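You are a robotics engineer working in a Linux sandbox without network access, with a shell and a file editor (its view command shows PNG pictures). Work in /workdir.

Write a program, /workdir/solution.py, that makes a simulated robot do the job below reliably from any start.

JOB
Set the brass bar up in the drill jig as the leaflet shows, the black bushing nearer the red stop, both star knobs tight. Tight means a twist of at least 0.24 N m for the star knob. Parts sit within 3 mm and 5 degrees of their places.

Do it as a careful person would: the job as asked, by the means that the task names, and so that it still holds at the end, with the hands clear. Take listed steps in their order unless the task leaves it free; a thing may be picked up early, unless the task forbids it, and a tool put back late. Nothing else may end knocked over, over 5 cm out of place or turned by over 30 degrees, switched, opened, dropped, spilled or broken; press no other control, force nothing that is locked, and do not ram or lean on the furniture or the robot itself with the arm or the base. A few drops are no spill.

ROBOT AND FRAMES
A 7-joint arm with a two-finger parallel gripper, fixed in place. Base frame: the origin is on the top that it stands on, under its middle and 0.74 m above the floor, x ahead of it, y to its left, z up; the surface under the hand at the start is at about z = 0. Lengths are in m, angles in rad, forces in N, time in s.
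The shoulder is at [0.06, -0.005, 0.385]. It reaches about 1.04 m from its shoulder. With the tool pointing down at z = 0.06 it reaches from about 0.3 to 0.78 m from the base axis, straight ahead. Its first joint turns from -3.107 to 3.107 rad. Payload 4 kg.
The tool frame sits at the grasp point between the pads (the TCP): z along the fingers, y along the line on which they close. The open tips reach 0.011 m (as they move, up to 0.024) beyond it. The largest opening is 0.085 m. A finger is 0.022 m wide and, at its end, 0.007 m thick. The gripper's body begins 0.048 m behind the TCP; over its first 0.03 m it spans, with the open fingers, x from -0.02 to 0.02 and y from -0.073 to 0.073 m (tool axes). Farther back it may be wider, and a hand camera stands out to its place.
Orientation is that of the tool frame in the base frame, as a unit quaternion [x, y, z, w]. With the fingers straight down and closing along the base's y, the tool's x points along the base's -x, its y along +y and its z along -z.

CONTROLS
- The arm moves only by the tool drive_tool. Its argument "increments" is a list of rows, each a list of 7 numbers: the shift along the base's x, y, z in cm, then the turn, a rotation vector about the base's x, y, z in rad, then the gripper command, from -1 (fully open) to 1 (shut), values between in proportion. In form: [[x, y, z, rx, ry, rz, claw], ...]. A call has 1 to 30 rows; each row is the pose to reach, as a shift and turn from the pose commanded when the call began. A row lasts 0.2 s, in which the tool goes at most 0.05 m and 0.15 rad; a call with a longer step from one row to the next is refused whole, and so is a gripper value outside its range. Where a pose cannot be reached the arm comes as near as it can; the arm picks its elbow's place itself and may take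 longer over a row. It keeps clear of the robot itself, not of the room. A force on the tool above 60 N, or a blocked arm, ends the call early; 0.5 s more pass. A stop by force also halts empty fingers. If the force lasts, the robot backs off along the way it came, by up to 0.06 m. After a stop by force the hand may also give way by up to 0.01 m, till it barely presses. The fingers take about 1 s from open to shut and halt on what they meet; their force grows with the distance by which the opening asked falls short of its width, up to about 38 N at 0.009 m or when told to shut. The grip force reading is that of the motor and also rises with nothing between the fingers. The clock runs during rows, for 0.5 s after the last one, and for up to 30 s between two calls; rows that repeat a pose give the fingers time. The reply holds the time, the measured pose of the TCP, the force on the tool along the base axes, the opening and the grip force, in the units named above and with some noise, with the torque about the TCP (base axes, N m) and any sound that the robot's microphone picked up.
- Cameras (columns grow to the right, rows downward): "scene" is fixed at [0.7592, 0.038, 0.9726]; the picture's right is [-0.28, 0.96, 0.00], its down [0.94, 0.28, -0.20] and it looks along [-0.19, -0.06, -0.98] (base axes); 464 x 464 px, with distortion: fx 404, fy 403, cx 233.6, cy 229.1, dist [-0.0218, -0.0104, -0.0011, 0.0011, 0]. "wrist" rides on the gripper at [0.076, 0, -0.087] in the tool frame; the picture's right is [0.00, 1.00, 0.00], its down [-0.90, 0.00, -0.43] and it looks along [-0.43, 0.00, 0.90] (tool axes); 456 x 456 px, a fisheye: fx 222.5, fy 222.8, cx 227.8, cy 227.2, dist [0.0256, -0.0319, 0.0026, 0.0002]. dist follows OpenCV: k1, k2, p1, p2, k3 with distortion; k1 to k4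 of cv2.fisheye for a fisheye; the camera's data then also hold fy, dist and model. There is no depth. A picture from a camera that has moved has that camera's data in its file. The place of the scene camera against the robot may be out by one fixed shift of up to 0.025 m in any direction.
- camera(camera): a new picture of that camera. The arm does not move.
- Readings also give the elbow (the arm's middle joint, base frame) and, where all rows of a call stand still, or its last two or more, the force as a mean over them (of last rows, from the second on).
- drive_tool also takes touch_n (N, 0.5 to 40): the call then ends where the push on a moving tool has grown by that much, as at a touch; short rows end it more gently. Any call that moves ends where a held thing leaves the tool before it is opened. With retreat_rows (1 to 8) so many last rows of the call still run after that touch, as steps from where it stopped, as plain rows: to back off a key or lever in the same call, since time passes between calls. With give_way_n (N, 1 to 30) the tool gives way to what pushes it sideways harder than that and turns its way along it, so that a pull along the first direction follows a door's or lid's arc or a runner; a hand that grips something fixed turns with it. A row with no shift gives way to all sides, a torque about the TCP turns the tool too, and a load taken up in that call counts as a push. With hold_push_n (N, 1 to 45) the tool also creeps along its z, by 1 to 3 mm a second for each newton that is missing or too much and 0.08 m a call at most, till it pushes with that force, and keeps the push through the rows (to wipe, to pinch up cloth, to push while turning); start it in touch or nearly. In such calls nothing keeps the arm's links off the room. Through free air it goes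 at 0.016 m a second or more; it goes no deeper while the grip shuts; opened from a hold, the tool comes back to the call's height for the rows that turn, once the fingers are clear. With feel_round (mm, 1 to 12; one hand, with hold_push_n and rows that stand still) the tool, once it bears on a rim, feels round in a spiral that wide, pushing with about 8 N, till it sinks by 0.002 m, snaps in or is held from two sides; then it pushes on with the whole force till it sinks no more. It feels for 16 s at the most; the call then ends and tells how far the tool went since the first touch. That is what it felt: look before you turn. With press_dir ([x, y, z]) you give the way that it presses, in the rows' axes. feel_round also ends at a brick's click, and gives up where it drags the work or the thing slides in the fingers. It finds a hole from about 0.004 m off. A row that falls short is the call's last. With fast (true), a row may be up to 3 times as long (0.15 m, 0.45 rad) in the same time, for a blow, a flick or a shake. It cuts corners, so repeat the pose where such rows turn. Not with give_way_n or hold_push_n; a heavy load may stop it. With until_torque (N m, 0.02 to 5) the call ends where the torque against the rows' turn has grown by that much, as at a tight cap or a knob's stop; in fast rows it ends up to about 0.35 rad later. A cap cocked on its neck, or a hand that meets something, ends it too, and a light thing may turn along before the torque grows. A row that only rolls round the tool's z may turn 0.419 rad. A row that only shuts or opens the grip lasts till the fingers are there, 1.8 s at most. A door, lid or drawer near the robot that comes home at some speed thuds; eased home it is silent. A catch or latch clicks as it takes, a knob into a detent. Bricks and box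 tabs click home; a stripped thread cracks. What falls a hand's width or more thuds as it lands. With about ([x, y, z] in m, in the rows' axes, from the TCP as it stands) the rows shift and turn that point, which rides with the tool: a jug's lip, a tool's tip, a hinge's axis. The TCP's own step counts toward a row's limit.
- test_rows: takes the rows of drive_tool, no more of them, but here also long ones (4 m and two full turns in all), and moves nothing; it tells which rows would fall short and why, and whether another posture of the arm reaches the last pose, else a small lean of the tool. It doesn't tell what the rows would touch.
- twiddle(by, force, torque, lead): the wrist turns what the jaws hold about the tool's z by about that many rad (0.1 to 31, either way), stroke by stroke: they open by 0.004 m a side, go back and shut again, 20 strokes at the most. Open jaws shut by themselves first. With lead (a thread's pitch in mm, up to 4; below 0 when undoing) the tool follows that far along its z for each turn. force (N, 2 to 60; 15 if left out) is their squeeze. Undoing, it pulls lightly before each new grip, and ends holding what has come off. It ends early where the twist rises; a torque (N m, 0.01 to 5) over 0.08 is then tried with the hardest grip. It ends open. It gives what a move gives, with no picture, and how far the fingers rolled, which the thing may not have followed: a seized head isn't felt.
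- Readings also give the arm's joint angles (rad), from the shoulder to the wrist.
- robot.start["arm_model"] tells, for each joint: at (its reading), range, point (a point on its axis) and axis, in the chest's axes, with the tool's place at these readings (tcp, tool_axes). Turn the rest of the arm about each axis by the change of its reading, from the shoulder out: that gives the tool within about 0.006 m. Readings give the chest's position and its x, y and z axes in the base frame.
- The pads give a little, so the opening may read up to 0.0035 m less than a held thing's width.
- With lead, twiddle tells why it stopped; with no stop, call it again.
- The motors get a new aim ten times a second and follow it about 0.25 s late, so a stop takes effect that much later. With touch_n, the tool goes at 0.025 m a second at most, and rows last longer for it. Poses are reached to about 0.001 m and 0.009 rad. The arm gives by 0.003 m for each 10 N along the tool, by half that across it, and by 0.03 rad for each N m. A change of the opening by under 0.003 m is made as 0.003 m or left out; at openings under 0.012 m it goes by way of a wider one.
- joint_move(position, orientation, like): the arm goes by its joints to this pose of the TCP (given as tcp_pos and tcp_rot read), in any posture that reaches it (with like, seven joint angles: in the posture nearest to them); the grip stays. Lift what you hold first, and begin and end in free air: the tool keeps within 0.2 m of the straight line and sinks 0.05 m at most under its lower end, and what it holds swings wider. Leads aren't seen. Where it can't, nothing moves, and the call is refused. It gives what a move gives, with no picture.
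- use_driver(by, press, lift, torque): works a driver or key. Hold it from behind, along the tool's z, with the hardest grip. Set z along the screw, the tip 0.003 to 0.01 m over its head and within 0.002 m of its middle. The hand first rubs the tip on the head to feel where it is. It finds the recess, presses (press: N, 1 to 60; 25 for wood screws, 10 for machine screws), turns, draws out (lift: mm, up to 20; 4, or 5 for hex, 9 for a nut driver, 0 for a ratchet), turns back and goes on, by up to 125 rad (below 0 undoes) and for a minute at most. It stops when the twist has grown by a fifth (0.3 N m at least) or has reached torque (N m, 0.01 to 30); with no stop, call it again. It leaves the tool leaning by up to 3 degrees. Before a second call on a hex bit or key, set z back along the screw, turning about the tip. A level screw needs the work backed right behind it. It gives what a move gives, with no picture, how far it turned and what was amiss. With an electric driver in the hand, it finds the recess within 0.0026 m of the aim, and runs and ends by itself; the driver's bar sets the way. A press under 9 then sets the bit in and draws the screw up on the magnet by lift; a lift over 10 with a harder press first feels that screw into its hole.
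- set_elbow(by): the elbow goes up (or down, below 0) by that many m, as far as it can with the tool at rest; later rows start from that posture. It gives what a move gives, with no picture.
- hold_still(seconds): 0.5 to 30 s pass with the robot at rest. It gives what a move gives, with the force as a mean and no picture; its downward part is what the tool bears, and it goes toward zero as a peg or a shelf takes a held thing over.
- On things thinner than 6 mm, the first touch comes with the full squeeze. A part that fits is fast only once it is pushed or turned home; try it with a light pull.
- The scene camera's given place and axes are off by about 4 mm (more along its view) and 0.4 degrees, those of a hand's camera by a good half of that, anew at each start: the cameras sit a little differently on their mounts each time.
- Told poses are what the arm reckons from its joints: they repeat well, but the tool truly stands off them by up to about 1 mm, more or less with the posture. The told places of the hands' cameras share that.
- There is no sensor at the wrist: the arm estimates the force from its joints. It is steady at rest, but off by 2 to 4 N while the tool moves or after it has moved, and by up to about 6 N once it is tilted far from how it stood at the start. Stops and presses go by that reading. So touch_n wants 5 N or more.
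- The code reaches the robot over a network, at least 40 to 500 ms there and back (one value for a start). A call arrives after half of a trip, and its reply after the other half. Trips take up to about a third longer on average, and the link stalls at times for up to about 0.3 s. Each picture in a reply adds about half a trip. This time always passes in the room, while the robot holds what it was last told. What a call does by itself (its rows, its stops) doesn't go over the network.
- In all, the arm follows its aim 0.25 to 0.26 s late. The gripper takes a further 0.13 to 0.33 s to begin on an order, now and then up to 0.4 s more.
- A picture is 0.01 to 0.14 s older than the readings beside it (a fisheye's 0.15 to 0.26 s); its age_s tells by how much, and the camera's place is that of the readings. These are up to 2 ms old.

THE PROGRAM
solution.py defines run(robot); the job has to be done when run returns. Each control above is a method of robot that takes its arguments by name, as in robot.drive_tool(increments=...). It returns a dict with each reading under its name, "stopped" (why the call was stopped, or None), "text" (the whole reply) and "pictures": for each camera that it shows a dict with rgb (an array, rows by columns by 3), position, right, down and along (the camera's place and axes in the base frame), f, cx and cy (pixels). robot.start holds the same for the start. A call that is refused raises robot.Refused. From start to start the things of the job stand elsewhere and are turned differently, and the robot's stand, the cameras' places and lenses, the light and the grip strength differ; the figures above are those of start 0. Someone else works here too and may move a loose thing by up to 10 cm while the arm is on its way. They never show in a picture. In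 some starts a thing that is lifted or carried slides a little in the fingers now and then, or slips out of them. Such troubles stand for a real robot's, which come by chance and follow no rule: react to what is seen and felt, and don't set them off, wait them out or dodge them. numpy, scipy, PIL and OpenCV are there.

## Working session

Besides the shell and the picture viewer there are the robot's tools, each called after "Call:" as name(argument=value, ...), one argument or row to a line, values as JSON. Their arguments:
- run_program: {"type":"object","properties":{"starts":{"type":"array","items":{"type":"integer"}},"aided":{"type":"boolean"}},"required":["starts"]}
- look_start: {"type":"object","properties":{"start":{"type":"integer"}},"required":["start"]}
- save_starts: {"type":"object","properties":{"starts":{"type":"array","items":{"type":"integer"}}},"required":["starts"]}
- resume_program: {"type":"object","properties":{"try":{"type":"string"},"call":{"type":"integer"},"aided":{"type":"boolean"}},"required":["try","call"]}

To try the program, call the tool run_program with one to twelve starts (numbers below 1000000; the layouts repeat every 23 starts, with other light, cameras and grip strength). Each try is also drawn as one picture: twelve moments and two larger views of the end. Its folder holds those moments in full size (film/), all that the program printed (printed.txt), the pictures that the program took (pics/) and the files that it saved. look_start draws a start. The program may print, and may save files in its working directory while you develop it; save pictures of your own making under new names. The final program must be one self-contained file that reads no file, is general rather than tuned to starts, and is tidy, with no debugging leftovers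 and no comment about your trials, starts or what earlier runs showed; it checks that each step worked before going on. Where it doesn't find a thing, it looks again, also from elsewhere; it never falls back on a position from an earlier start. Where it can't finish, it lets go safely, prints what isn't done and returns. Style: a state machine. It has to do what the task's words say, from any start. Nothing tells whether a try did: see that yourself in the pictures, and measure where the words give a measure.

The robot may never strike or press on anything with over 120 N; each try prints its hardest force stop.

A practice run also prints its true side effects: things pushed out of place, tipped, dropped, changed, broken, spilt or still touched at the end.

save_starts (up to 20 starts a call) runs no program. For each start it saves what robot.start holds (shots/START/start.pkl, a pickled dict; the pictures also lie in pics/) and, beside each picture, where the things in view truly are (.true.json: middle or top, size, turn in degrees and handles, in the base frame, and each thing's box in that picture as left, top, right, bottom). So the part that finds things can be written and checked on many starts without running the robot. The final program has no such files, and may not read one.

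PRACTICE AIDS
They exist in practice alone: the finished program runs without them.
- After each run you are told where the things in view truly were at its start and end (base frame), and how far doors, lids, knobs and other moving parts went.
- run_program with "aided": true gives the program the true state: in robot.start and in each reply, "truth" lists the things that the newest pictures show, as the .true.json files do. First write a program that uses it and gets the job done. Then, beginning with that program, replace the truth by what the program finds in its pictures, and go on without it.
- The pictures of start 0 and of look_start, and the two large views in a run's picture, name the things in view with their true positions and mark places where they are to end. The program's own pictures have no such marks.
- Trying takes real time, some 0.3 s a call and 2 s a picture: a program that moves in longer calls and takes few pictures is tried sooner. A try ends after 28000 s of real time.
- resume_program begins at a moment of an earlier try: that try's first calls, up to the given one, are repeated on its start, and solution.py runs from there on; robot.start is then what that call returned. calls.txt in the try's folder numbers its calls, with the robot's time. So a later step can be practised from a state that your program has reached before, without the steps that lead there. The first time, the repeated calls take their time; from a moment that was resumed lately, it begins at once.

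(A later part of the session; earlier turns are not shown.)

```bash
cd /workdir; cat src/00_head.py src/10_geometry.py src/20_things.py src/25_kinds.py
```

```text
"""Sets the brass bar up in the drill jig, in the order that the leaflet shows.

Things are found by laying their edges over the wrist camera's pictures. Grasps and paths are
checked against a model of the arm, the hand and what stands on the bench. Lengths are in m,
except where a shape is written down, which is in mm.
"""
from dataclasses import dataclass
from functools import cached_property
from itertools import product

import cv2
import numpy as np
from scipy.spatial.transform import Rotation

MM = 0.001
EX, EY, EZ = np.eye(3)


# ---------------------------------------------------------------- poses and shapes

def unit(v):
    return v / (np.linalg.norm(v, axis=-1, keepdims=True) + 1e-12)


def turn(vector):
    """Rotation matrix of a rotation vector."""
    return cv2.Rodrigues(np.asarray(vector, float))[0]


def turn_vector(matrix):
    return Rotation.from_matrix(matrix).as_rotvec()


def pose(position=(0, 0, 0), rotation=None):
    result = np.eye(4)
    result[:3, 3] = position
    if rotation is not None:
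        result[:3, :3] = rotation
    return result


def flat_pose(x, y, z, yaw):
    return pose((x, y, z), turn(yaw * EZ))


def inverse(p):
    return pose(-p[:3, :3].T @ p[:3, 3], p[:3, :3].T)


def apply(p, points):
    return np.asarray(points) @ p[:3, :3].T + p[:3, 3]


def shifted(p, by):
    return pose(p[:3, 3] + by, p[:3, :3])


def nudged(p, step):
    """The pose shifted by step[:3] and turned by step[3:] about its own origin."""
    return pose(p[:3, 3] + step[:3], turn(step[3:]) @ p[:3, :3])


def difference(a, b):
    """The step that nudges pose b into pose a."""
    return np.r_[a[:3, 3] - b[:3, 3], turn_vector(a[:3, :3] @ b[:3, :3].T)]


def angle_between(a, b):
    return np.arccos(np.clip(unit(a) @ unit(b), -1, 1))


def circle(count, phase=0.0):
    angles = phase + np.arange(count) * 2 * np.pi / count
    return np.c_[np.cos(angles), np.sin(angles), np.zeros(count)]


class Solids:
    """A set of convex solids, each given by its bounding planes (normal, offset)."""

    def __init__(self, solids=()):
        self.solids = list(solids)
        self.planes = np.vstack(self.solids) if self.solids else np.zeros((0, 4))
        self.starts = np.cumsum([0] + [len(s) for s in self.solids[:-1]])

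    def __add__(self, other):
        return Solids(self.solids + other.solids)

    def at(self, p):
        normals = self.planes[:, :3] @ p[:3, :3].T
        planes = np.c_[normals, self.planes[:, 3] + normals @ p[:3, 3]]
        return Solids(np.split(planes, self.starts[1:]))

    def grown(self, by):
        return Solids([solid + (0, 0, 0, by) for solid in self.solids])

    def distance(self, points):
        """Distance of each point from the nearest solid; below zero inside."""
        heights = self.planes[:, :3] @ points.T - self.planes[:, 3:]
        return np.maximum.reduceat(heights, self.starts).min(axis=0)

    def gap(self, points):
        """The least distance of any of the points."""
        low, high = points.min(axis=0), points.max(axis=0)
        normals, offsets = self.planes[:, :3], self.planes[:, 3]
        bounds = np.maximum.reduceat(np.minimum(normals * low, normals * high).sum(axis=1) - offsets,
                                     self.starts)
        least = np.inf
        for i in bounds.argsort():
            if bounds[i] >= least:
                break
            solid = self.solids[i]
            least = min(least, (solid[:, :3] @ points.T - solid[:, 3:]).max(axis=0).min())
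        return least

    def tops(self, points):
        """The height of the highest solid over or under each point, and 0 where there is none."""
        rise = self.planes[:, 2:3]
        reach = (self.planes[:, 3:] - self.planes[:, :2] @ points[:, :2].T) / np.where(rise, rise, 1e-9)
        top = np.minimum.reduceat(np.where(rise >= 0, reach, np.inf), self.starts)
        bottom = np.maximum.reduceat(np.where(rise < 0, reach, -1.0), self.starts)
        return np.where(top > bottom, top, 0).max(axis=0, initial=0)

    def hide(self, points, eye, slack=0.3 * MM):
        """Which points are hidden from the eye."""
        if not self.solids or not len(points):
            return np.zeros(len(points), bool)
        height = self.planes[:, :3] @ points.T - self.planes[:, 3:] + slack
        rate = self.planes[:, :3] @ (eye - points).T
        crossing = -height / np.where(np.abs(rate) < 1e-12, 1e-12, rate)
        enter = np.maximum.reduceat(np.where(rate < 0, crossing, 0.0), self.starts)
        leave = np.minimum.reduceat(np.where(rate >= 0, crossing, 1.0), self.starts)
        return ((np.maximum(enter, 0) < np.minimum(leave, 1))).any(axis=0)


NO_SOLIDS = Solids()


class Shape:
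    """A rigid thing: its solids, and points along the edges that a camera can see of it.

    Sizes are handed over in mm. Round pieces stand along the shape's z axis.
    """

    def __init__(self, spacing=2.0):
        self.spacing = spacing
        self.body = Solids()
        self.points = np.zeros((0, 3))
        self.tangents = np.zeros((0, 3))
        self.flanks = np.zeros((0, 5))      # a point of a cylinder's axis, its radius, the side
        self.hulls = []                     # the corners of each solid

    @cached_property
    def corners(self):
        return np.vstack(self.hulls)

    def _count(self, length):
        return max(1, int(length / self.spacing + 0.37))

    def _edges(self, points, tangents):
        self.points = np.vstack([self.points, points * MM])
        self.tangents = np.vstack([self.tangents, np.broadcast_to(tangents, points.shape)])

    def line(self, a, b):
        a, b = np.array(a, float), np.array(b, float)
        count = self._count(np.linalg.norm(b - a))
        self._edges(a + np.outer((np.arange(count) + 0.5) / count, b - a), unit(b - a))
        return self

    def outline(self, corners):
        for a, b in zip(corners, np.roll(corners, -1, axis=0)):
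            self.line(a, b)
        return self

    def ring(self, x, y, z, radius):
        spokes = circle(max(8, self._count(2 * np.pi * radius)))
        self._edges(spokes * radius + (x, y, z), np.cross(EZ, spokes))
        return self

    def prism(self, face, along, edges=True):
        """A convex face swept along a vector."""
        face, along = np.array(face, float), np.array(along, float)
        middle = face.mean(axis=0) + along / 2
        cap = unit(np.cross(face[1] - face[0], face[2] - face[1]))
        normals = np.vstack([unit(np.cross(np.roll(face, -1, axis=0) - face, along)), cap, cap])
        anchors = np.vstack([face, face[0], face[0] + along])
        normals *= np.sign(((anchors - middle) * normals).sum(axis=1))[:, None]
        self.body += Solids([np.c_[normals, (normals * anchors).sum(axis=1) * MM]])
        self.hulls.append(np.vstack([face, face + along]) * MM)
        if edges:
            self.outline(face).outline(face + along)
            for corner in face:
                self.line(corner, corner + along)
        return self

    def box(self, x0, x1, y0, y1, z0, z1, edges=True):
        face = [(x0, y0, z0), (x1, y0, z0), (x1, y1, z0), (x0, y1, z0)]
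        return self.prism(face, (0, 0, z1 - z0), edges)

    def cylinder(self, x, y, radius, z0, z1, edges=True):
        self.prism(circle(12) * radius + (x, y, z0), (0, 0, z1 - z0), edges=False)
        if edges:
            self.ring(x, y, z0, radius).ring(x, y, z1, radius)
            count = self._count(z1 - z0)
            rows = [(x * MM, y * MM, (z0 + (z1 - z0) * (i + 0.5) / count) * MM, radius * MM, side)
                    for i in range(count) for side in (-1, 1)]
            self.flanks = np.vstack([self.flanks, rows])
        return self

    def contour(self, eye):
        """Edge points and tangents for an eye given in the shape's frame, hidden ones too."""
        axis, radius, side = self.flanks[:, :3], self.flanks[:, 3:4], self.flanks[:, 4:]
        toward = (eye - axis) * (1, 1, 0)
        lean = np.minimum(radius / (np.linalg.norm(toward, axis=1, keepdims=True) + 1e-9), 1)
        out = lean * unit(toward) + side * np.sqrt(1 - lean ** 2) * np.cross(EZ, unit(toward))
        return (np.vstack([self.points, axis + radius * out]),
                np.vstack([self.tangents, np.tile(EZ, (len(axis), 1))]))


# ---------------------------------------------------------------- the things on the bench
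# The jig's frame lies on the bench top under the middle of the jig base; the red stop is at -x.

BOARD_TOP, BASE_TOP, DOWEL_TOP, POST_TOP, PLATE_TOP, STUD_TOP = 6, 26, 33, 65, 75, 84
BOARD = (-170, 430, -82, 168)
RACK = (378, 412, -41, 104, BOARD_TOP, 16)
PIN_SOCKET = (395, 83)


def jig_shape(spacing):
    shape = Shape(spacing).box(-88, 88, -54.9, 54.9, BOARD_TOP + 1, BASE_TOP - 0.3)
    shape.box(-80, -62.1, -13.7, 13.7, BASE_TOP, 59).ring(66.6, 0, BASE_TOP - 0.3, 5.2)
    for side in (-1, 1):
        shape.cylinder(0, 38 * side, 7.8, BASE_TOP, POST_TOP - 0.5)
        shape.cylinder(0, 38 * side, 3.8, POST_TOP, STUD_TOP - 1.8)
        for x in (-45, 45):
            shape.cylinder(x, 14 * side, 2.4, BASE_TOP, DOWEL_TOP)
    return shape


def board_shape(spacing):
    x0, x1, y0, y1 = BOARD
    shape = Shape(spacing).box(*BOARD, 0, BOARD_TOP, edges=False).box(*RACK)
    shape.outline([(x, y, BOARD_TOP) for x, y in ((x0, y0), (x1, y0), (x1, y1), (x0, y1))])
    for x in (-35, 35):
        shape.box(x - 5, x + 5, 105, 145, BOARD_TOP, 21, edges=False)
    return shape


def leaflet_shape():
    """The leaflet leans on a rest. The space behind it is kept out of as well."""
    shape = Shape(12).prism([(-210, -99.9, 0), (-210, 97, 0), (-210, 50, 259)], (420, 0, 0), False)
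    shape.box(-350, 500, 110, 600, 0, 260, edges=False)
    return shape.outline([(-210, -97, 5), (210, -97, 5), (210, 50, 259), (-210, 50, 259)])


def tub_shape():
    shape = Shape(10).box(-133.5, 133.5, -148.5, 148.5, 0, 99, edges=False)
    for side in (-1, 1):
        shape.line((133.5 * side, -125, 99), (133.5 * side, 125, 99))
        shape.line((-110, 148.5 * side, 99), (110, 148.5 * side, 99))
    return shape


def vee_shape():
    shape = Shape()
    for side in (-1, 1):
        half = [(0, 0), (21.9 * side, 0), (21.9 * side, 29.8), (16 * side, 29.8), (0, 13.8)]
        shape.prism([(-11.9, y, z) for y, z in half], (23.8, 0, 0), edges=False)
    profile = [(-21.9, 0), (21.9, 0), (21.9, 29.8), (16, 29.8), (0, 13.8), (-16, 29.8), (-21.9, 29.8)]
    for x in (-11.85, 11.85):
        shape.outline([(x, y, z) for y, z in profile])
    for y, z in profile:
        shape.line((-11.9, y, z), (11.9, y, z))
    return shape


def plate_shape():
    shape = Shape(3).box(-28.85, 28.85, -51.9, 51.9, 0.2, 9.8)
    for z in (0.2, 9.8):
        for side in (-1, 1):
            shape.ring(15 * side, 0, z, 7.15).ring(0, 38 * side, z, 4.35)
    return shape


def bushing_shape(bore):
    return Shape(1.5).cylinder(0, 0, 6.7, 1, 10).cylinder(0, 0, 9.95, 10, 21.8).ring(0, 0, 21.8, bore)


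def knob_shape():
    head = circle(6, np.pi / 6) * 17.45 + (0, 0, 14.8)
    return Shape().cylinder(0, 0, 9.2, 0, 14.8).prism(head, (0, 0, 10.4))


JIG, COARSE_JIG = jig_shape(2.5), jig_shape(8)
KIT_BOARD = board_shape(10)
LEAFLET, TUB = leaflet_shape(), tub_shape()
BENCH = Solids([np.array([[0.0, 0.0, 1.0, 0.0]])])
STAND = (Shape().box(-95, 122, -131, 218, 66, 102, False).cylinder(0, 0, 100, 0, 66, False)
         .cylinder(60, 0, 50, 100, 330, False).cylinder(-50, 180, 45, 100, 900, False).body)


def spins(count):
    return np.array([flat_pose(0, 0, 0, 2 * np.pi * i / count) for i in range(count)])


@dataclass
class Hold:
    """Two opposite faces or lines of a part that the pads can pinch. Sizes are in mm."""
    width: float
    middle: tuple           # of the touched patch, half way between the pads
    half_size: tuple        # of that patch: across and along the part's z
    yaw: float = 0.0        # 0 closes along the part's y
    cost: float = 0.0
    deepest: float = 9      # how far the fingertips may reach past the middle


@dataclass(eq=False)
class Kind:
    """A sort of part. Its z axis points up when it is in its seat, or runs along the bar."""
    name: str
    colour: str
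    shape: Shape
    symmetries: np.ndarray  # the turns that leave it looking the same
    holds: list
    leans: list             # the rotation vectors in degrees at which it can rest on a top

    @cached_property
    def middle(self):
        return (self.shape.corners.min(axis=0) + self.shape.corners.max(axis=0)) / 2

    @cached_property
    def radius(self):
        return np.linalg.norm(self.shape.corners - self.middle, axis=1).max()

    @cached_property
    def skin(self):
        """Some points that cover its outside."""
        return np.vstack([self.shape.corners, self.shape.points[::5]])

    @property
    def is_round(self):
        return len(self.symmetries) >= 24

    def resting(self, rotation):
        """Its pose with this rotation, lying on z = 0 with its middle over the origin."""
        x, y, _ = rotation @ self.middle
        return pose((-x, -y, -(self.shape.corners @ rotation[2]).min()), rotation)

    @cached_property
    def rests(self):
        return [self.resting(turn(np.radians(lean))) for lean in self.leans]

    @cached_property
    def guesses(self):
        """For each rest, its poses at all the headings that look different."""
        count = 12 * int(self.radius / 0.011 + 1)
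        guesses = []
        for rest in self.rests:
            turned = spins(count) @ rest
            period = next((i for i in range(1, count) if self.offset(turned[i], rest)[1] < 0.01), count)
            guesses.append(turned[:period])
        return guesses

    def nearest_twin(self, place, wanted):
        """Of the poses that look the same as the place, the one turned least from the wanted."""
        twins = place @ self.symmetries
        twin = twins[np.einsum("nij,ij->n", twins[:, :3, :3], wanted[:3, :3]).argmax()]
        if self.is_round:
            twin = twin @ flat_pose(0, 0, 0, difference(wanted, twin)[3:] @ twin[:3, 2])
        return twin

    def squared_up(self, place):
        """The same place, with a round part spun so that its y axis is level."""
        if not self.is_round or abs(place[2, 2]) > 0.999:
            return place
        return place @ flat_pose(0, 0, 0, np.arctan2(place[2, 1], place[2, 0]))

    def offset(self, place, wanted):
        """How far its middle is from where it is wanted, and by what angle it is turned."""
        twin = self.nearest_twin(place, wanted)
        return (np.linalg.norm(apply(twin, self.middle) - apply(wanted, self.middle)),
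                np.linalg.norm(difference(twin, wanted)[3:]))


def rod_symmetries(length):
    flip = pose((0, 0, length * MM), turn(np.pi * EY))
    return np.vstack([spins(24), spins(24) @ flip])


UPRIGHT, LYING, UPSIDE_DOWN = (0, 0, 0), (0, 90, 0), (0, 180, 0)
VEE = Kind("vee block", "grey", vee_shape(), spins(2),
           [Hold(44, (0, 0, 19), (10, 9)), Hold(24, (0, 0, 11), (20, 8), np.pi / 2, 0.3)],
           [UPRIGHT, LYING, (90, 0, 0), UPSIDE_DOWN])
PIN = Kind("stop pin", "grey", Shape(1.5).cylinder(0, 0, 4.9, 0.5, 55.5), rod_symmetries(56),
           [Hold(10, (0, 0, 46), (0, 8))], [UPRIGHT, LYING])
BAR = Kind("brass bar", "brass", Shape(2.5).cylinder(0, 0, 9.8, 0.2, 119.8), rod_symmetries(120),
           [Hold(20, (0, 0, 60), (0, 11)), Hold(20, (0, 0, 80), (0, 11), 0, 0.4)], [LYING])
PLATE = Kind("bushing plate", "blue", plate_shape(), spins(2),
             [Hold(58, (0, 0, 5), (11, 5), np.pi / 2)], [UPRIGHT])
BLACK_BUSHING, GOLD_BUSHING = (
    Kind(f"{name} drill bushing", colour, bushing_shape(bore), spins(24),
         [Hold(20, (0, 0, 16), (0, 6))], [UPRIGHT, LYING, (0, 72, 0), UPSIDE_DOWN])
    for name, colour, bore in (("black", "grey", 3.05), ("gold", "brass", 3.45)))
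KNOB = Kind("star knob", "grey", knob_shape(), spins(6),
            [Hold(32, (0, 0, 20), (0, 4.4), yaw, deepest=4.5) for yaw in (0, np.pi / 2)],
            [UPRIGHT, LYING, (90, 0, 0), (0, 63, 0), (63, 0, 0), UPSIDE_DOWN])


@dataclass(eq=False)
class Seat:
    """Where a part belongs in the jig's frame, and how far it goes down to get there."""
    name: str
    kind: Kind
    place: np.ndarray
    depth: float


def seat(name, kind, position, depth, lean=UPRIGHT):
    return Seat(name, kind, pose(np.array(position) * MM, turn(np.radians(lean))), depth * MM)


SEATS = [
    seat("vee block by the red stop", VEE, (-45, 0, BASE_TOP), DOWEL_TOP - BASE_TOP),
    seat("vee block by the pin", VEE, (45, 0, BASE_TOP), DOWEL_TOP - BASE_TOP),
    seat("stop pin", PIN, (66.6, 0, BASE_TOP - 14), 14),
    seat("brass bar", BAR, (-60, 0, 54.1), 24, LYING),
    seat("bushing plate", PLATE, (0, 0, POST_TOP), STUD_TOP - POST_TOP),
    seat("black bushing", BLACK_BUSHING, (-15, 0, POST_TOP), 10),
    seat("gold bushing", GOLD_BUSHING, (15, 0, POST_TOP), 10),
    seat("first star knob", KNOB, (0, 38, PLATE_TOP), STUD_TOP - PLATE_TOP),
    seat("second star knob", KNOB, (0, -38, PLATE_TOP), STUD_TOP - PLATE_TOP),
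]


@dataclass(eq=False)
class Part:
    kind: Kind
    place: np.ndarray       # in the base frame, as last seen
    share: float = 0.0      # of its edges that were found there
    merit: float = 0.0      # that share, weighed by how well its colour suits
    seat: Seat = None

    @property
    def middle(self):
        return apply(self.place, self.kind.middle)

    @property
    def body(self):
        return self.kind.shape.body.at(self.place)
```

```bash
cd /workdir; cat src/30_vision.py src/35_finding.py src/55_site.py
```

```text
# ---------------------------------------------------------------- pictures

EDGE_BINS = 12


class View:
    """One picture of the wrist camera, with its lens and the place that it was taken from."""

    FIELD = 0.93        # rad from the lens's axis, within which the picture is trusted

    def __init__(self, picture, correction, hand):
        axes = np.c_[picture["right"], picture["down"], picture["along"]]
        self.told = pose(picture["position"], Rotation.from_matrix(axes).as_matrix())
        self.pose = self.told @ correction
        self.hand = hand
        self.focal = np.array([picture["f"], picture["fy"]])
        self.centre = np.array([picture["cx"], picture["cy"]])
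        self.lens = np.array(picture["dist"][:4], float)
        self.image = cv2.GaussianBlur(np.asarray(picture["rgb"], np.float32), (0, 0), 0.6)

    @property
    def eye(self):
        return self.pose[:3, 3]

    @cached_property
    def hues(self):
        """For each pixel, the logarithms of red over green and of blue over green."""
        logs = np.log(self.image + 8)
        return logs[..., ::2] - logs[..., 1:2]

    def hues_at(self, points):
        pixels = np.clip(self.project(points) + 0.5, 0, min(self.image.shape[:2]) - 1).astype(int)
        return self.hues[pixels[:, 1], pixels[:, 0]]

    def project(self, points):
        local = (points - self.eye) @ self.pose[:3, :3]
        off_axis = np.hypot(local[..., 0], local[..., 1]) + 1e-12
        angle = np.arctan2(off_axis, local[..., 2])
        bent = angle * np.polyval([*self.lens[::-1], 1], np.minimum(angle, 1.2) ** 2)
        return local[..., :2] * (bent / off_axis)[..., None] * self.focal + self.centre

    def rays(self, pixels):
        flat = (pixels - self.centre) / self.focal
        bent = np.linalg.norm(flat, axis=-1, keepdims=True) + 1e-12
        angle = np.minimum(bent, 1.2)
        for _ in range(3):
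            angle = np.minimum(bent / np.polyval([*self.lens[::-1], 1], angle ** 2), 1.2)
        local = np.concatenate([flat / bent * np.sin(angle), np.cos(angle)], axis=-1)
        return local @ self.pose[:3, :3].T

    def slopes(self, points):
        """How each point's pixel moves with its place: points by 2 by 3."""
        pixels = self.project(points)
        return np.stack([self.project(points + 1e-5 * e) - pixels for e in np.eye(3)], -1) / 1e-5

    def sees(self, points, others=NO_SOLIDS):
        inside = unit(points - self.eye) @ self.pose[:3, 2] > np.cos(self.FIELD)
        return inside & ~self.hand.hide(points, self.eye) & ~others.hide(points, self.eye)

    def outline(self, shape, place, others=NO_SOLIDS):
        """The edge points of a shape at that place that this picture shows, with tangents."""
        eye = apply(inverse(place), self.eye)
        points, tangents = shape.contour(eye)
        facing = ~shape.body.hide(points, eye)
        points, tangents = apply(place, points[facing]), tangents[facing] @ place[:3, :3].T
        seen = self.sees(points, others)
        return points[seen], tangents[seen]

    def nearest_edges(self, points, tangents, spread):
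        """For each point, the offset in pixels of the likeliest edge across its tangent, how
        clear that edge is, and how the offset changes with the point's place."""
        pixels, slopes = self.project(points), self.slopes(points)
        along = np.einsum("nij,nj->ni", slopes, tangents)
        stretch = np.linalg.norm(along, axis=1) / np.linalg.norm(slopes, axis=(1, 2)) * 1.41
        along = unit(along)
        across = along[:, ::-1] * (-1, 1)
        offsets = np.arange(-2 * spread - 1.5, 2 * spread + 1.6, 0.5)
        line = pixels[:, None] + offsets[:, None] * across[:, None]
        profile = sum(cv2.remap(self.image, (line + side * along[:, None]).astype(np.float32),
                                None, cv2.INTER_CUBIC) for side in (-1, 0, 1)) / 3
        rise = np.linalg.norm(profile[:, 2:] - profile[:, :-2], axis=2)
        before, peak, after = rise[:, :-2], rise[:, 1:-1], rise[:, 2:]
        bend = np.minimum(before - 2 * peak + after, -1e-6)
        offset = offsets[2:-2] + np.clip(0.25 * (before - after) / bend, -0.5, 0.5)
        contrast = peak / (profile[:, 2:-2].mean(axis=2) + 25)
        clarity = np.clip((contrast - 0.04) / 0.2, 0, 1) * (peak >= before) * (peak > after)
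        merit = clarity * contrast ** 0.25 * np.exp(-0.5 * (offset / spread) ** 2)
        best = (np.arange(len(points)), merit.argmax(axis=1))
        return offset[best], clarity[best] * stretch, np.einsum("ni,nij->nj", across, slopes)

    @cached_property
    def edge_maps(self):
        """For each direction, how clearly an edge of that direction passes near each pixel."""
        dx, dy = (cv2.Sobel(self.image, -1, *order, scale=0.125) for order in ((1, 0), (0, 1)))
        level = self.image.mean(axis=2) + 25
        xx, xy, yy = ((a * b).sum(axis=2) / level ** 2 for a, b in ((dx, dx), (dx, dy), (dy, dy)))
        contrast = np.sqrt(xx + yy)
        crest = contrast / (cv2.dilate(contrast, np.ones((3, 3))) + 1e-6)
        clarity = np.clip((contrast - 0.03) / 0.12, 0, 1) * crest ** 2
        direction = 0.5 * np.arctan2(2 * xy, xx - yy) + np.pi / 2
        maps = [clarity * np.cos(direction - i * np.pi / EDGE_BINS) ** 12 for i in range(EDGE_BINS)]
        cross = cv2.getStructuringElement(cv2.MORPH_CROSS, (3, 3))
        return np.stack([cv2.dilate(255 * m, cross) for m in maps]).astype(np.uint8)

    def edge_support(self, points, tangents, shifts):
        """For each shift of the points, the sum of the edge clarity under them."""
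        pixels, slopes = self.project(points), self.slopes(points)
        along = np.einsum("nij,nj->ni", slopes, tangents)
        bins = np.rint(np.arctan2(along[:, 1], along[:, 0]) * EDGE_BINS / np.pi).astype(int)
        moved = (pixels[:, :, None] + slopes @ shifts.T + 0.5).astype(int)
        moved = np.clip(moved, 0, min(self.image.shape[:2]) - 1)
        found = self.edge_maps[bins[:, None] % EDGE_BINS, moved[:, 1], moved[:, 0]]
        return found.sum(axis=0) / 255


def firmness(spreads, axes=np.eye(3)):
    """The information matrix of six spreads: shifts along the axes and turns about them."""
    frame = np.kron(np.eye(2), axes)
    return frame @ np.diag(1 / np.square(spreads)) @ frame.T


FREE = firmness([0.02] * 3 + [0.5] * 3)
LEVEL = firmness([0.02, 0.02, 0.002, 0.002, 0.002, 0.5])
FLAT = firmness([0.01, 0.01, 0.00005, 0.0005, 0.0005, 0.3])
WIDE_FIT, CLOSE_FIT = (4, 3, 2, 2, 1.5, 1, 1, 1), (2, 1.5, 1, 1, 1)


def edge_equations(view, shape, place, others, spread):
    """Weighted offsets of a shape's edges in a view, their slopes, and the points."""
    points, tangents = view.outline(shape, place, others)
    if not len(points):
        return np.zeros(0), np.zeros(0), np.zeros((0, 3)), points
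    offsets, clarity, slopes = view.nearest_edges(points, tangents, spread)
    weights = clarity / (1 + (offsets / (0.7 * spread)) ** 2) ** 2 / spread ** 2
    return offsets, weights, slopes, points


def fit(shape, start, views, others=NO_SOLIDS, prior=FREE, spreads=CLOSE_FIT, anchor=None):
    """The place of a shape that suits the views best, and the share of its edges found there."""
    place, anchor = start, start if anchor is None else anchor
    for spread in spreads:
        matrix, pull, found = prior.copy(), prior @ difference(anchor, place), []
        for view in views:
            offsets, weights, slopes, points = edge_equations(view, shape, place, others, spread)
            rows = np.c_[slopes, np.cross(points - place[:3, 3], slopes)]
            matrix += rows.T @ (rows * weights[:, None])
            pull += rows.T @ (weights * offsets)
            found.extend(weights * spread ** 2)
        place = nudged(place, np.linalg.solve(matrix, pull))
    return place, sum(found) / (len(found) + 10)


def calibrate(shape, place, views):
    """The camera's true seat on its mount and the place of a shape that stands on the bench,
    from views of that shape from several sides."""
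    place = flat_pose(*place[:2, 3], 0, np.arctan2(place[1, 0], place[0, 0]))
    prior = np.diag(1 / np.square([0.02, 0.02, 0.0004, 0.002, 0.002, 0.1]
                                  + [0.002, 0.002, 0.004] + [0.005] * 3 + [0.0003] * 3 * len(views)))
    state = np.zeros(len(prior))        # the shape's place, the mount, each view's own shift
    for spread in (5, 4, *WIDE_FIT, 1, 1):
        matrix, pull = prior.copy(), -prior @ state
        for i, view in enumerate(views):
            own = slice(12 + 3 * i, 15 + 3 * i)
            view.pose = shifted(view.told @ nudged(np.eye(4), state[6:12]), state[own])
            offsets, weights, slopes, points = edge_equations(
                view, shape, nudged(place, state[:6]), NO_SOLIDS, spread)
            rows = np.zeros((len(points), len(state)))
            rows[:, :6] = np.c_[slopes, np.cross(points - place[:3, 3], slopes)]
            rows[:, 6:9] = -slopes @ view.pose[:3, :3]
            rows[:, 9:12] = -np.cross(points - view.eye, slopes) @ view.pose[:3, :3]
            rows[:, own] = -slopes
            matrix += rows.T @ (rows * weights[:, None])
            pull += rows.T @ (weights * offsets)
        state += np.linalg.solve(matrix, pull)
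    return nudged(np.eye(4), state[6:12]), nudged(place, state[:6])


def grid(reach, step, heights=(0,)):
    """Shifts on a level disc, at each of the heights."""
    ticks = np.arange(-int(reach / step), int(reach / step) + 1) * step
    shifts = np.stack(np.meshgrid(ticks, ticks, heights), axis=-1).reshape(-1, 3)
    return shifts[np.hypot(shifts[:, 0], shifts[:, 1]) <= reach + 1e-9]


def search(shape, places, shifts, views, others=NO_SOLIDS):
    """Each place at its best shift, with the share of edges found there, the best first."""
    results = []
    for place in places:
        support, count = np.zeros(len(shifts)), 10
        for view in views:
            points, tangents = view.outline(shape, place, others)
            every = slice(None, None, len(points) // 150 + 1)
            support += view.edge_support(points[every], tangents[every], shifts)
            count += len(points[every])
        results.append((shifted(place, shifts[support.argmax()]), support.max() / count))
    return sorted(results, key=lambda result: -result[1])


# ---------------------------------------------------------------- finding things

# Hues as they differ from the mat's. A pixel has the colour of the nearest entry.
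PALETTE = [("mat", (0, 0)), ("wood", (0.13, -0.1)), ("wood", (0.26, -0.2)), ("wood", (0.36, -0.33)),
           ("grey", (0.115, 0.09)), ("blue", (-0.2, 0.1)), ("brass", (0.3, -0.62)), ("red", (0.8, 0.1))]
LOOKALIKES = [[PLATE], [BAR], [VEE, KNOB, BLACK_BUSHING, PIN], [GOLD_BUSHING]]
RED_STOP = np.array([-71, 0, 52]) * MM


def lattice(x0, x1, y0, y1, step):
    """Points on z = 0, rows by columns by 3."""
    x, y = np.meshgrid(np.arange(x0, x1 + 1e-6, step), np.arange(y0, y1 + 1e-6, step))
    return np.stack([x, y, 0 * x], axis=-1)


def red_spots(view):
    """The places of red patches that are of the stop's size if they are at its height."""
    red = (view.hues[..., 0] > 0.5) & (view.hues[..., 1] > -0.3)
    _, _, stats, centres = cv2.connectedComponentsWithStats(red.astype(np.uint8))
    for area, ray in zip(stats[1:, cv2.CC_STAT_AREA], view.rays(centres[1:])):
        distance = (RED_STOP[2] - view.eye[2]) / min(ray[2], -0.01)
        if ray[2] < -0.5 and 2e-4 < area * (distance / view.focal[0]) ** 2 < 3e-3:
            yield view.eye + distance * ray


def find_jig(view, on_board=True):
    """The jig's frame and the share of its edges found there; at first, of the board's too."""
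    found = [(None, 0)]
    for spot in red_spots(view):
        places = pose(spot) @ spins(120) @ pose(-RED_STOP)
        for place, _ in search(COARSE_JIG, places, grid(0.014, 0.002), [view])[:2]:
            place, share = fit(JIG, place, [view], prior=LEVEL, spreads=WIDE_FIT)
            if on_board:
                share = min(share, fit(KIT_BOARD, place, [view], JIG.body.at(place), LEVEL, (2, 2))[1])
            found.append((place, share))
    return max(found, key=lambda result: result[1])


def find_standing(shape, jig, zone, views, others):
    """The place and edge share of a large thing that stands in a zone of the jig's frame."""
    places = [jig @ flat_pose(x, y, 0, yaw) for x, y, _ in lattice(*zone, 0.04).reshape(-1, 3)
              for yaw in np.radians(np.arange(-15, 16, 3))]
    best = search(shape, places, grid(0.029, 0.003), views, others)[:6]
    return max((fit(shape, place, views, others, LEVEL, WIDE_FIT + (2,)) for place, _ in best),
               key=lambda result: result[1])


def mat_hue(jig, views, others):
    """The usual hue of the bench round the board."""
    points = lattice(-0.25, 0.45, -0.18, 0.2, 0.01).reshape(-1, 3)
    points = apply(jig, points[KIT_BOARD.body.distance(points) > 0.01])
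    return np.median(np.vstack([view.hues_at(points[view.sees(points, others)]) for view in views]),
                     axis=0)


class Finder:
    """Finds parts in a few views by their colour and their edges.

    The floor is what they can lie on, besides the bench; the screens are all that can hide them.
    """

    CELL = 0.004
    LEAST_MERIT = 0.17
    RESTING = firmness([0.01, 0.01, 0.003, 0.15, 0.15, 0.5])

    def __init__(self, views, mat, floor, screens):
        self.views, self.mat, self.floor, self.screens = views, mat, floor, screens

    def has_colour(self, view, points, colour):
        names, hues = zip(*PALETTE)
        distances = np.linalg.norm((view.hues_at(points) - self.mat)[:, None] - hues, axis=2)
        return (np.array(names) == colour)[distances.argmin(axis=1)]

    def overlap(self, kind, place, views):
        """How well the part's silhouette and the patch of its colour cover each other, 0 to 1."""
        middle, body = apply(place, kind.middle), kind.shape.body.at(place)
        both, either = 0, 20
        for view in views:
            facing = hand_pose(middle, view.eye - middle, view.pose[:3, 0])
            points = apply(facing, grid(kind.radius + 0.008, 0.002))
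            points = points[view.sees(points, self.screens)]
            inside = body.hide(2 * points - view.eye, view.eye, 0)
            coloured = self.has_colour(view, points, kind.colour)
            both += np.sum(inside & coloured)
            either += np.sum(inside | coloured)
        return both / either

    def views_of(self, spot):
        """The nearest views that show the spot."""
        near = spot + grid(0.01, 0.005, [0.008])
        views = sorted(self.views, key=lambda view: np.linalg.norm(view.eye - spot))
        return [view for view in views if view.sees(near, self.screens).mean() > 0.5][:3]

    def refine(self, kind, start, views, prior=RESTING):
        place, share = fit(kind.shape, start, views, self.screens, prior, WIDE_FIT)
        return Part(kind, place, share, share * (0.25 + self.overlap(kind, place, views)))

    def settle(self, part, views):
        """The part laid flat on what is under it, unless that suits the views clearly worse."""
        kind, rotation = part.kind, part.place[:3, :3]
        ups = np.vstack([(rest @ kind.symmetries)[:, 2, :3] for rest in kind.rests]) @ rotation.T
        level = kind.resting(turn(np.cross(ups[ups[:, 2].argmax()], EZ)) @ rotation)
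        foot = (*part.middle[:2], self.floor.tops(part.middle[None])[0])
        flat = self.refine(kind, shifted(level, foot), views, FLAT)
        return flat if flat.share > 0.88 * part.share else part

    def best_of(self, kind, spots, shifts, views):
        """The part that suits the views best, in any of its rests, at any shift from any spot."""
        starts = []
        for spot, guesses in product(spots, kind.guesses):
            near = spot + grid(0.01, 0.005)
            ground = self.floor.tops(near)
            heights = np.unique([ground.min(), ground.mean(), ground.max()])
            steps = np.vstack([shifts + height * EZ for height in heights - heights[0]])
            places = pose((*spot[:2], heights[0])) @ guesses
            starts += search(kind.shape, places, steps, views, self.screens)[:2]
        starts.sort(key=lambda start: -start[1])
        return max((self.refine(kind, start, views) for start, _ in starts[:7 + len(spots) // 4]),
                   key=lambda part: part.merit)

    def identify(self, kinds, spot, last_seen=None):
        """The part of one of these kinds that suits the views best near the spot."""
        views = self.views_of(spot)
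        found = [self.best_of(kind, [spot], grid(0.008 + kind.radius / 4, 0.002), views)
                 for kind in kinds]
        if last_seen:
            found.append(self.refine(last_seen.kind, last_seen.place, views))
        return self.settle(max(found, key=lambda part: part.merit), views)

    def spots(self, kind, points, seen):
        """The middles of patches of the kind's colour and size, the clearest first."""
        flat = points.reshape(-1, 3)
        votes = sum(mask & self.has_colour(view, flat, kind.colour)
                    for view, mask in zip(self.views, seen))
        share = (votes / np.maximum(sum(seen), 1.5)).reshape(points.shape[:2])
        size = max(0.004, kind.radius - 0.035) / self.CELL
        standing_out = cv2.GaussianBlur(share, (0, 0), size) - cv2.GaussianBlur(share, (0, 0), size + 6)
        peaks = standing_out >= np.maximum(cv2.dilate(standing_out, np.ones((7, 7))), 0.25 / size)
        return points[peaks][np.argsort(-standing_out[peaks])]

    def find_all(self, kinds, frame, zone):
        """The parts of these kinds that lie in a zone, beside the jig."""
        points = apply(frame, lattice(*zone, self.CELL))
        flat = points.reshape(-1, 3)
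        flat[:, 2] = np.minimum(self.floor.tops(flat), 0.012) + 0.01
        seen = [view.sees(flat, self.screens.grown(0.003)) for view in self.views]
        parts = []
        for group in LOOKALIKES:
            group = [kind for kind in group if kind in kinds]
            for spot in self.spots(group[0], points, seen) if group else []:
                if any(part.body.gap(spot[None]) < 0.005 for part in parts):
                    continue
                part = self.identify(group, spot)
                if part.merit > self.LEAST_MERIT and self.screens.gap(part.middle[None]) > 0.002:
                    parts.append(part)
                    self.screens += part.body
                    for view, mask in zip(self.views, seen):
                        mask &= ~part.body.grown(0.003).hide(flat, view.eye)
        return parts


# ---------------------------------------------------------------- the workplace

class Site:
    """What is known of the bench, and the arm's ways of moving and looking there."""

    def __init__(self, robot):
        self.robot, self.arm = robot, Arm(robot)
        self.correction = np.eye(4)         # from the camera's told place to its true one
        self.camera_shift = (apply(self.arm.pose, CAMERA_MOUNT[:3, 3])
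                             - robot.start["pictures"]["wrist"]["position"])
        self.board = self.jig = self.mat = None
        self.furniture = NO_SOLIDS
        self.unknown = 0.28                 # the height up to which things not yet seen may stand
        self.parts = []
        self.load = None                    # the part in the hand
        self.held = None                    # its pose in the tool frame

    def loose(self, kind=None):
        return [part for part in self.parts if not part.seat and kind in (None, part.kind)]

    def seated(self):
        return [part for part in self.parts if part.seat]

    def bodies(self, parts, without=None):
        return sum((part.body for part in parts if part not in (without, self.load)), NO_SOLIDS)

    def floor(self, without=None):
        """The board, the jig and what is seated in it."""
        return KIT_BOARD.body.at(self.board) + JIG.body.at(self.jig) + self.bodies(self.seated(), without)

    def screens(self, without=None):
        """All that may stand between the camera and a part."""
        return (self.floor(without) + self.bodies(self.loose(), without)
                + (self.furniture + STAND).grown(6 * MM))

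    def obstacles(self, without=None):
        solids = BENCH.grown(self.unknown)
        if self.jig is None:
            return solids
        return solids + self.floor(without) + (self.furniture + self.bodies(self.loose(), without)).grown(2 * MM)

    def room(self):
        load = apply(self.held, self.load.kind.skin) if self.load else None
        return Room(self.arm.kinematics, self.obstacles(), self.arm.opening, load)

    def finder(self, views, without=None):
        return Finder(views, self.mat, self.floor(without), self.screens(without))

    def check_move(self):
        if self.arm.stopped:
            raise Trouble(f"a move was stopped: {self.arm.stopped}")

    def travel(self, tool, room, margin, near=None):
        """Goes to a tool pose through free air; False if there is no room there or no way."""
        joints = room.posture(tool, margin, near)
        way = joints is not None and room.route(self.arm.joints, joints)
        for posture in way or []:
            self.arm.swing(posture, tool if posture is joints else None)
            self.check_move()
        return bool(way)

    def look(self):
        self.arm.rest()
        picture = self.robot.camera(camera="wrist")["pictures"]["wrist"]
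        picture = {**picture, "position": picture["position"] + self.camera_shift}
        return View(picture, self.correction, hand_solids(self.arm.opening).at(self.arm.pose))

    def look_at(self, target, distance, earlier=(), without=None, roll=None):
        """A list with one view of the target from a new side, or none if there is no such place."""
        room, screens = self.room(), self.screens(without)
        around = target + 0.012 * np.vstack([circle(4), EZ])
        around = around[screens.distance(around) > MM]
        wish = (wrist_roll(self.arm.pose), 0.15) if roll is None else (roll, 1.0)
        for tool in vantages(target, distance, [view.eye for view in earlier], *wish):
            if (self.arm.kinematics.in_reach(tool)
                    and screens.hide(around, apply(tool, CAMERA_MOUNT[:3, 3])).sum() <= 1
                    and self.travel(tool, room, 0.022)):
                return [self.look()]
        return []

    def look_round(self, target, distance, without=None):
        """Views of the target from two sides."""
        views = self.look_at(target, distance, (), without)
        return views and views + self.look_at(target, distance, views, without)

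    def add_parts(self, views, frame, zone):
        """Adds the loose parts in a zone that are not known yet."""
        kinds = [kind for kind in GRIPS if kind is not PIN or not any(p.kind is PIN for p in self.parts)]
        found = self.finder(views).find_all(kinds, frame, zone)
        log("found", [(p.kind.name[:5], round(p.share, 2), round(p.merit, 2), off(p)) for p in found])
        self.parts += found

    def add_parts_near(self, views, spot, reach):
        self.add_parts(views, pose(spot * (1, 1, 0)), (-reach, reach, -reach, reach))

    def refit_jig(self, views):
        """Follows the jig if it has shifted; False if the views do not show it near its place."""
        screens = self.bodies(self.parts)
        if self.load:
            screens += self.load.kind.shape.body.at(self.arm.pose @ self.held)
        jig, share = fit(JIG, self.jig, views, screens, FLAT, WIDE_FIT)
        log("jig", difference(jig, self.jig) * 1000, round(share, 2))
        if share > 0.25:
            self.move_jig(jig)
        return share > 0.25

    def move_jig(self, jig):
        for part in self.seated():
            part.place = jig @ inverse(self.jig) @ part.place
        self.jig = jig

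    def free_spots(self, part):
        """Level places with room round them where the part can be set down, the handiest first."""
        points = apply(self.board, lattice(-0.2, 0.44, -0.2, 0.2, 0.02).reshape(-1, 3))
        floor = self.floor()
        tops = np.array([floor.tops(points + by) for by in circle(8) * (part.kind.radius + 0.008)])
        points[:, 2] = tops[0]
        things = JIG.body.at(self.jig) + self.furniture + STAND + self.bodies(self.parts, part)
        room = things.distance(points + 0.015 * EZ) - part.kind.radius
        costs = (3 * np.abs(np.linalg.norm(points, axis=1) - 0.52) + 10 * np.maximum(0, 0.1 - room)
                 + 0.5 * np.linalg.norm(points - part.middle, axis=1))
        costs[(np.ptp(tops, axis=0) > MM) | (room < 0.025)] = np.inf
        while np.isfinite(costs).any():
            spot = points[costs.argmin()]
            costs[np.linalg.norm(points - spot, axis=1) < 0.08] = np.inf
            yield spot
```

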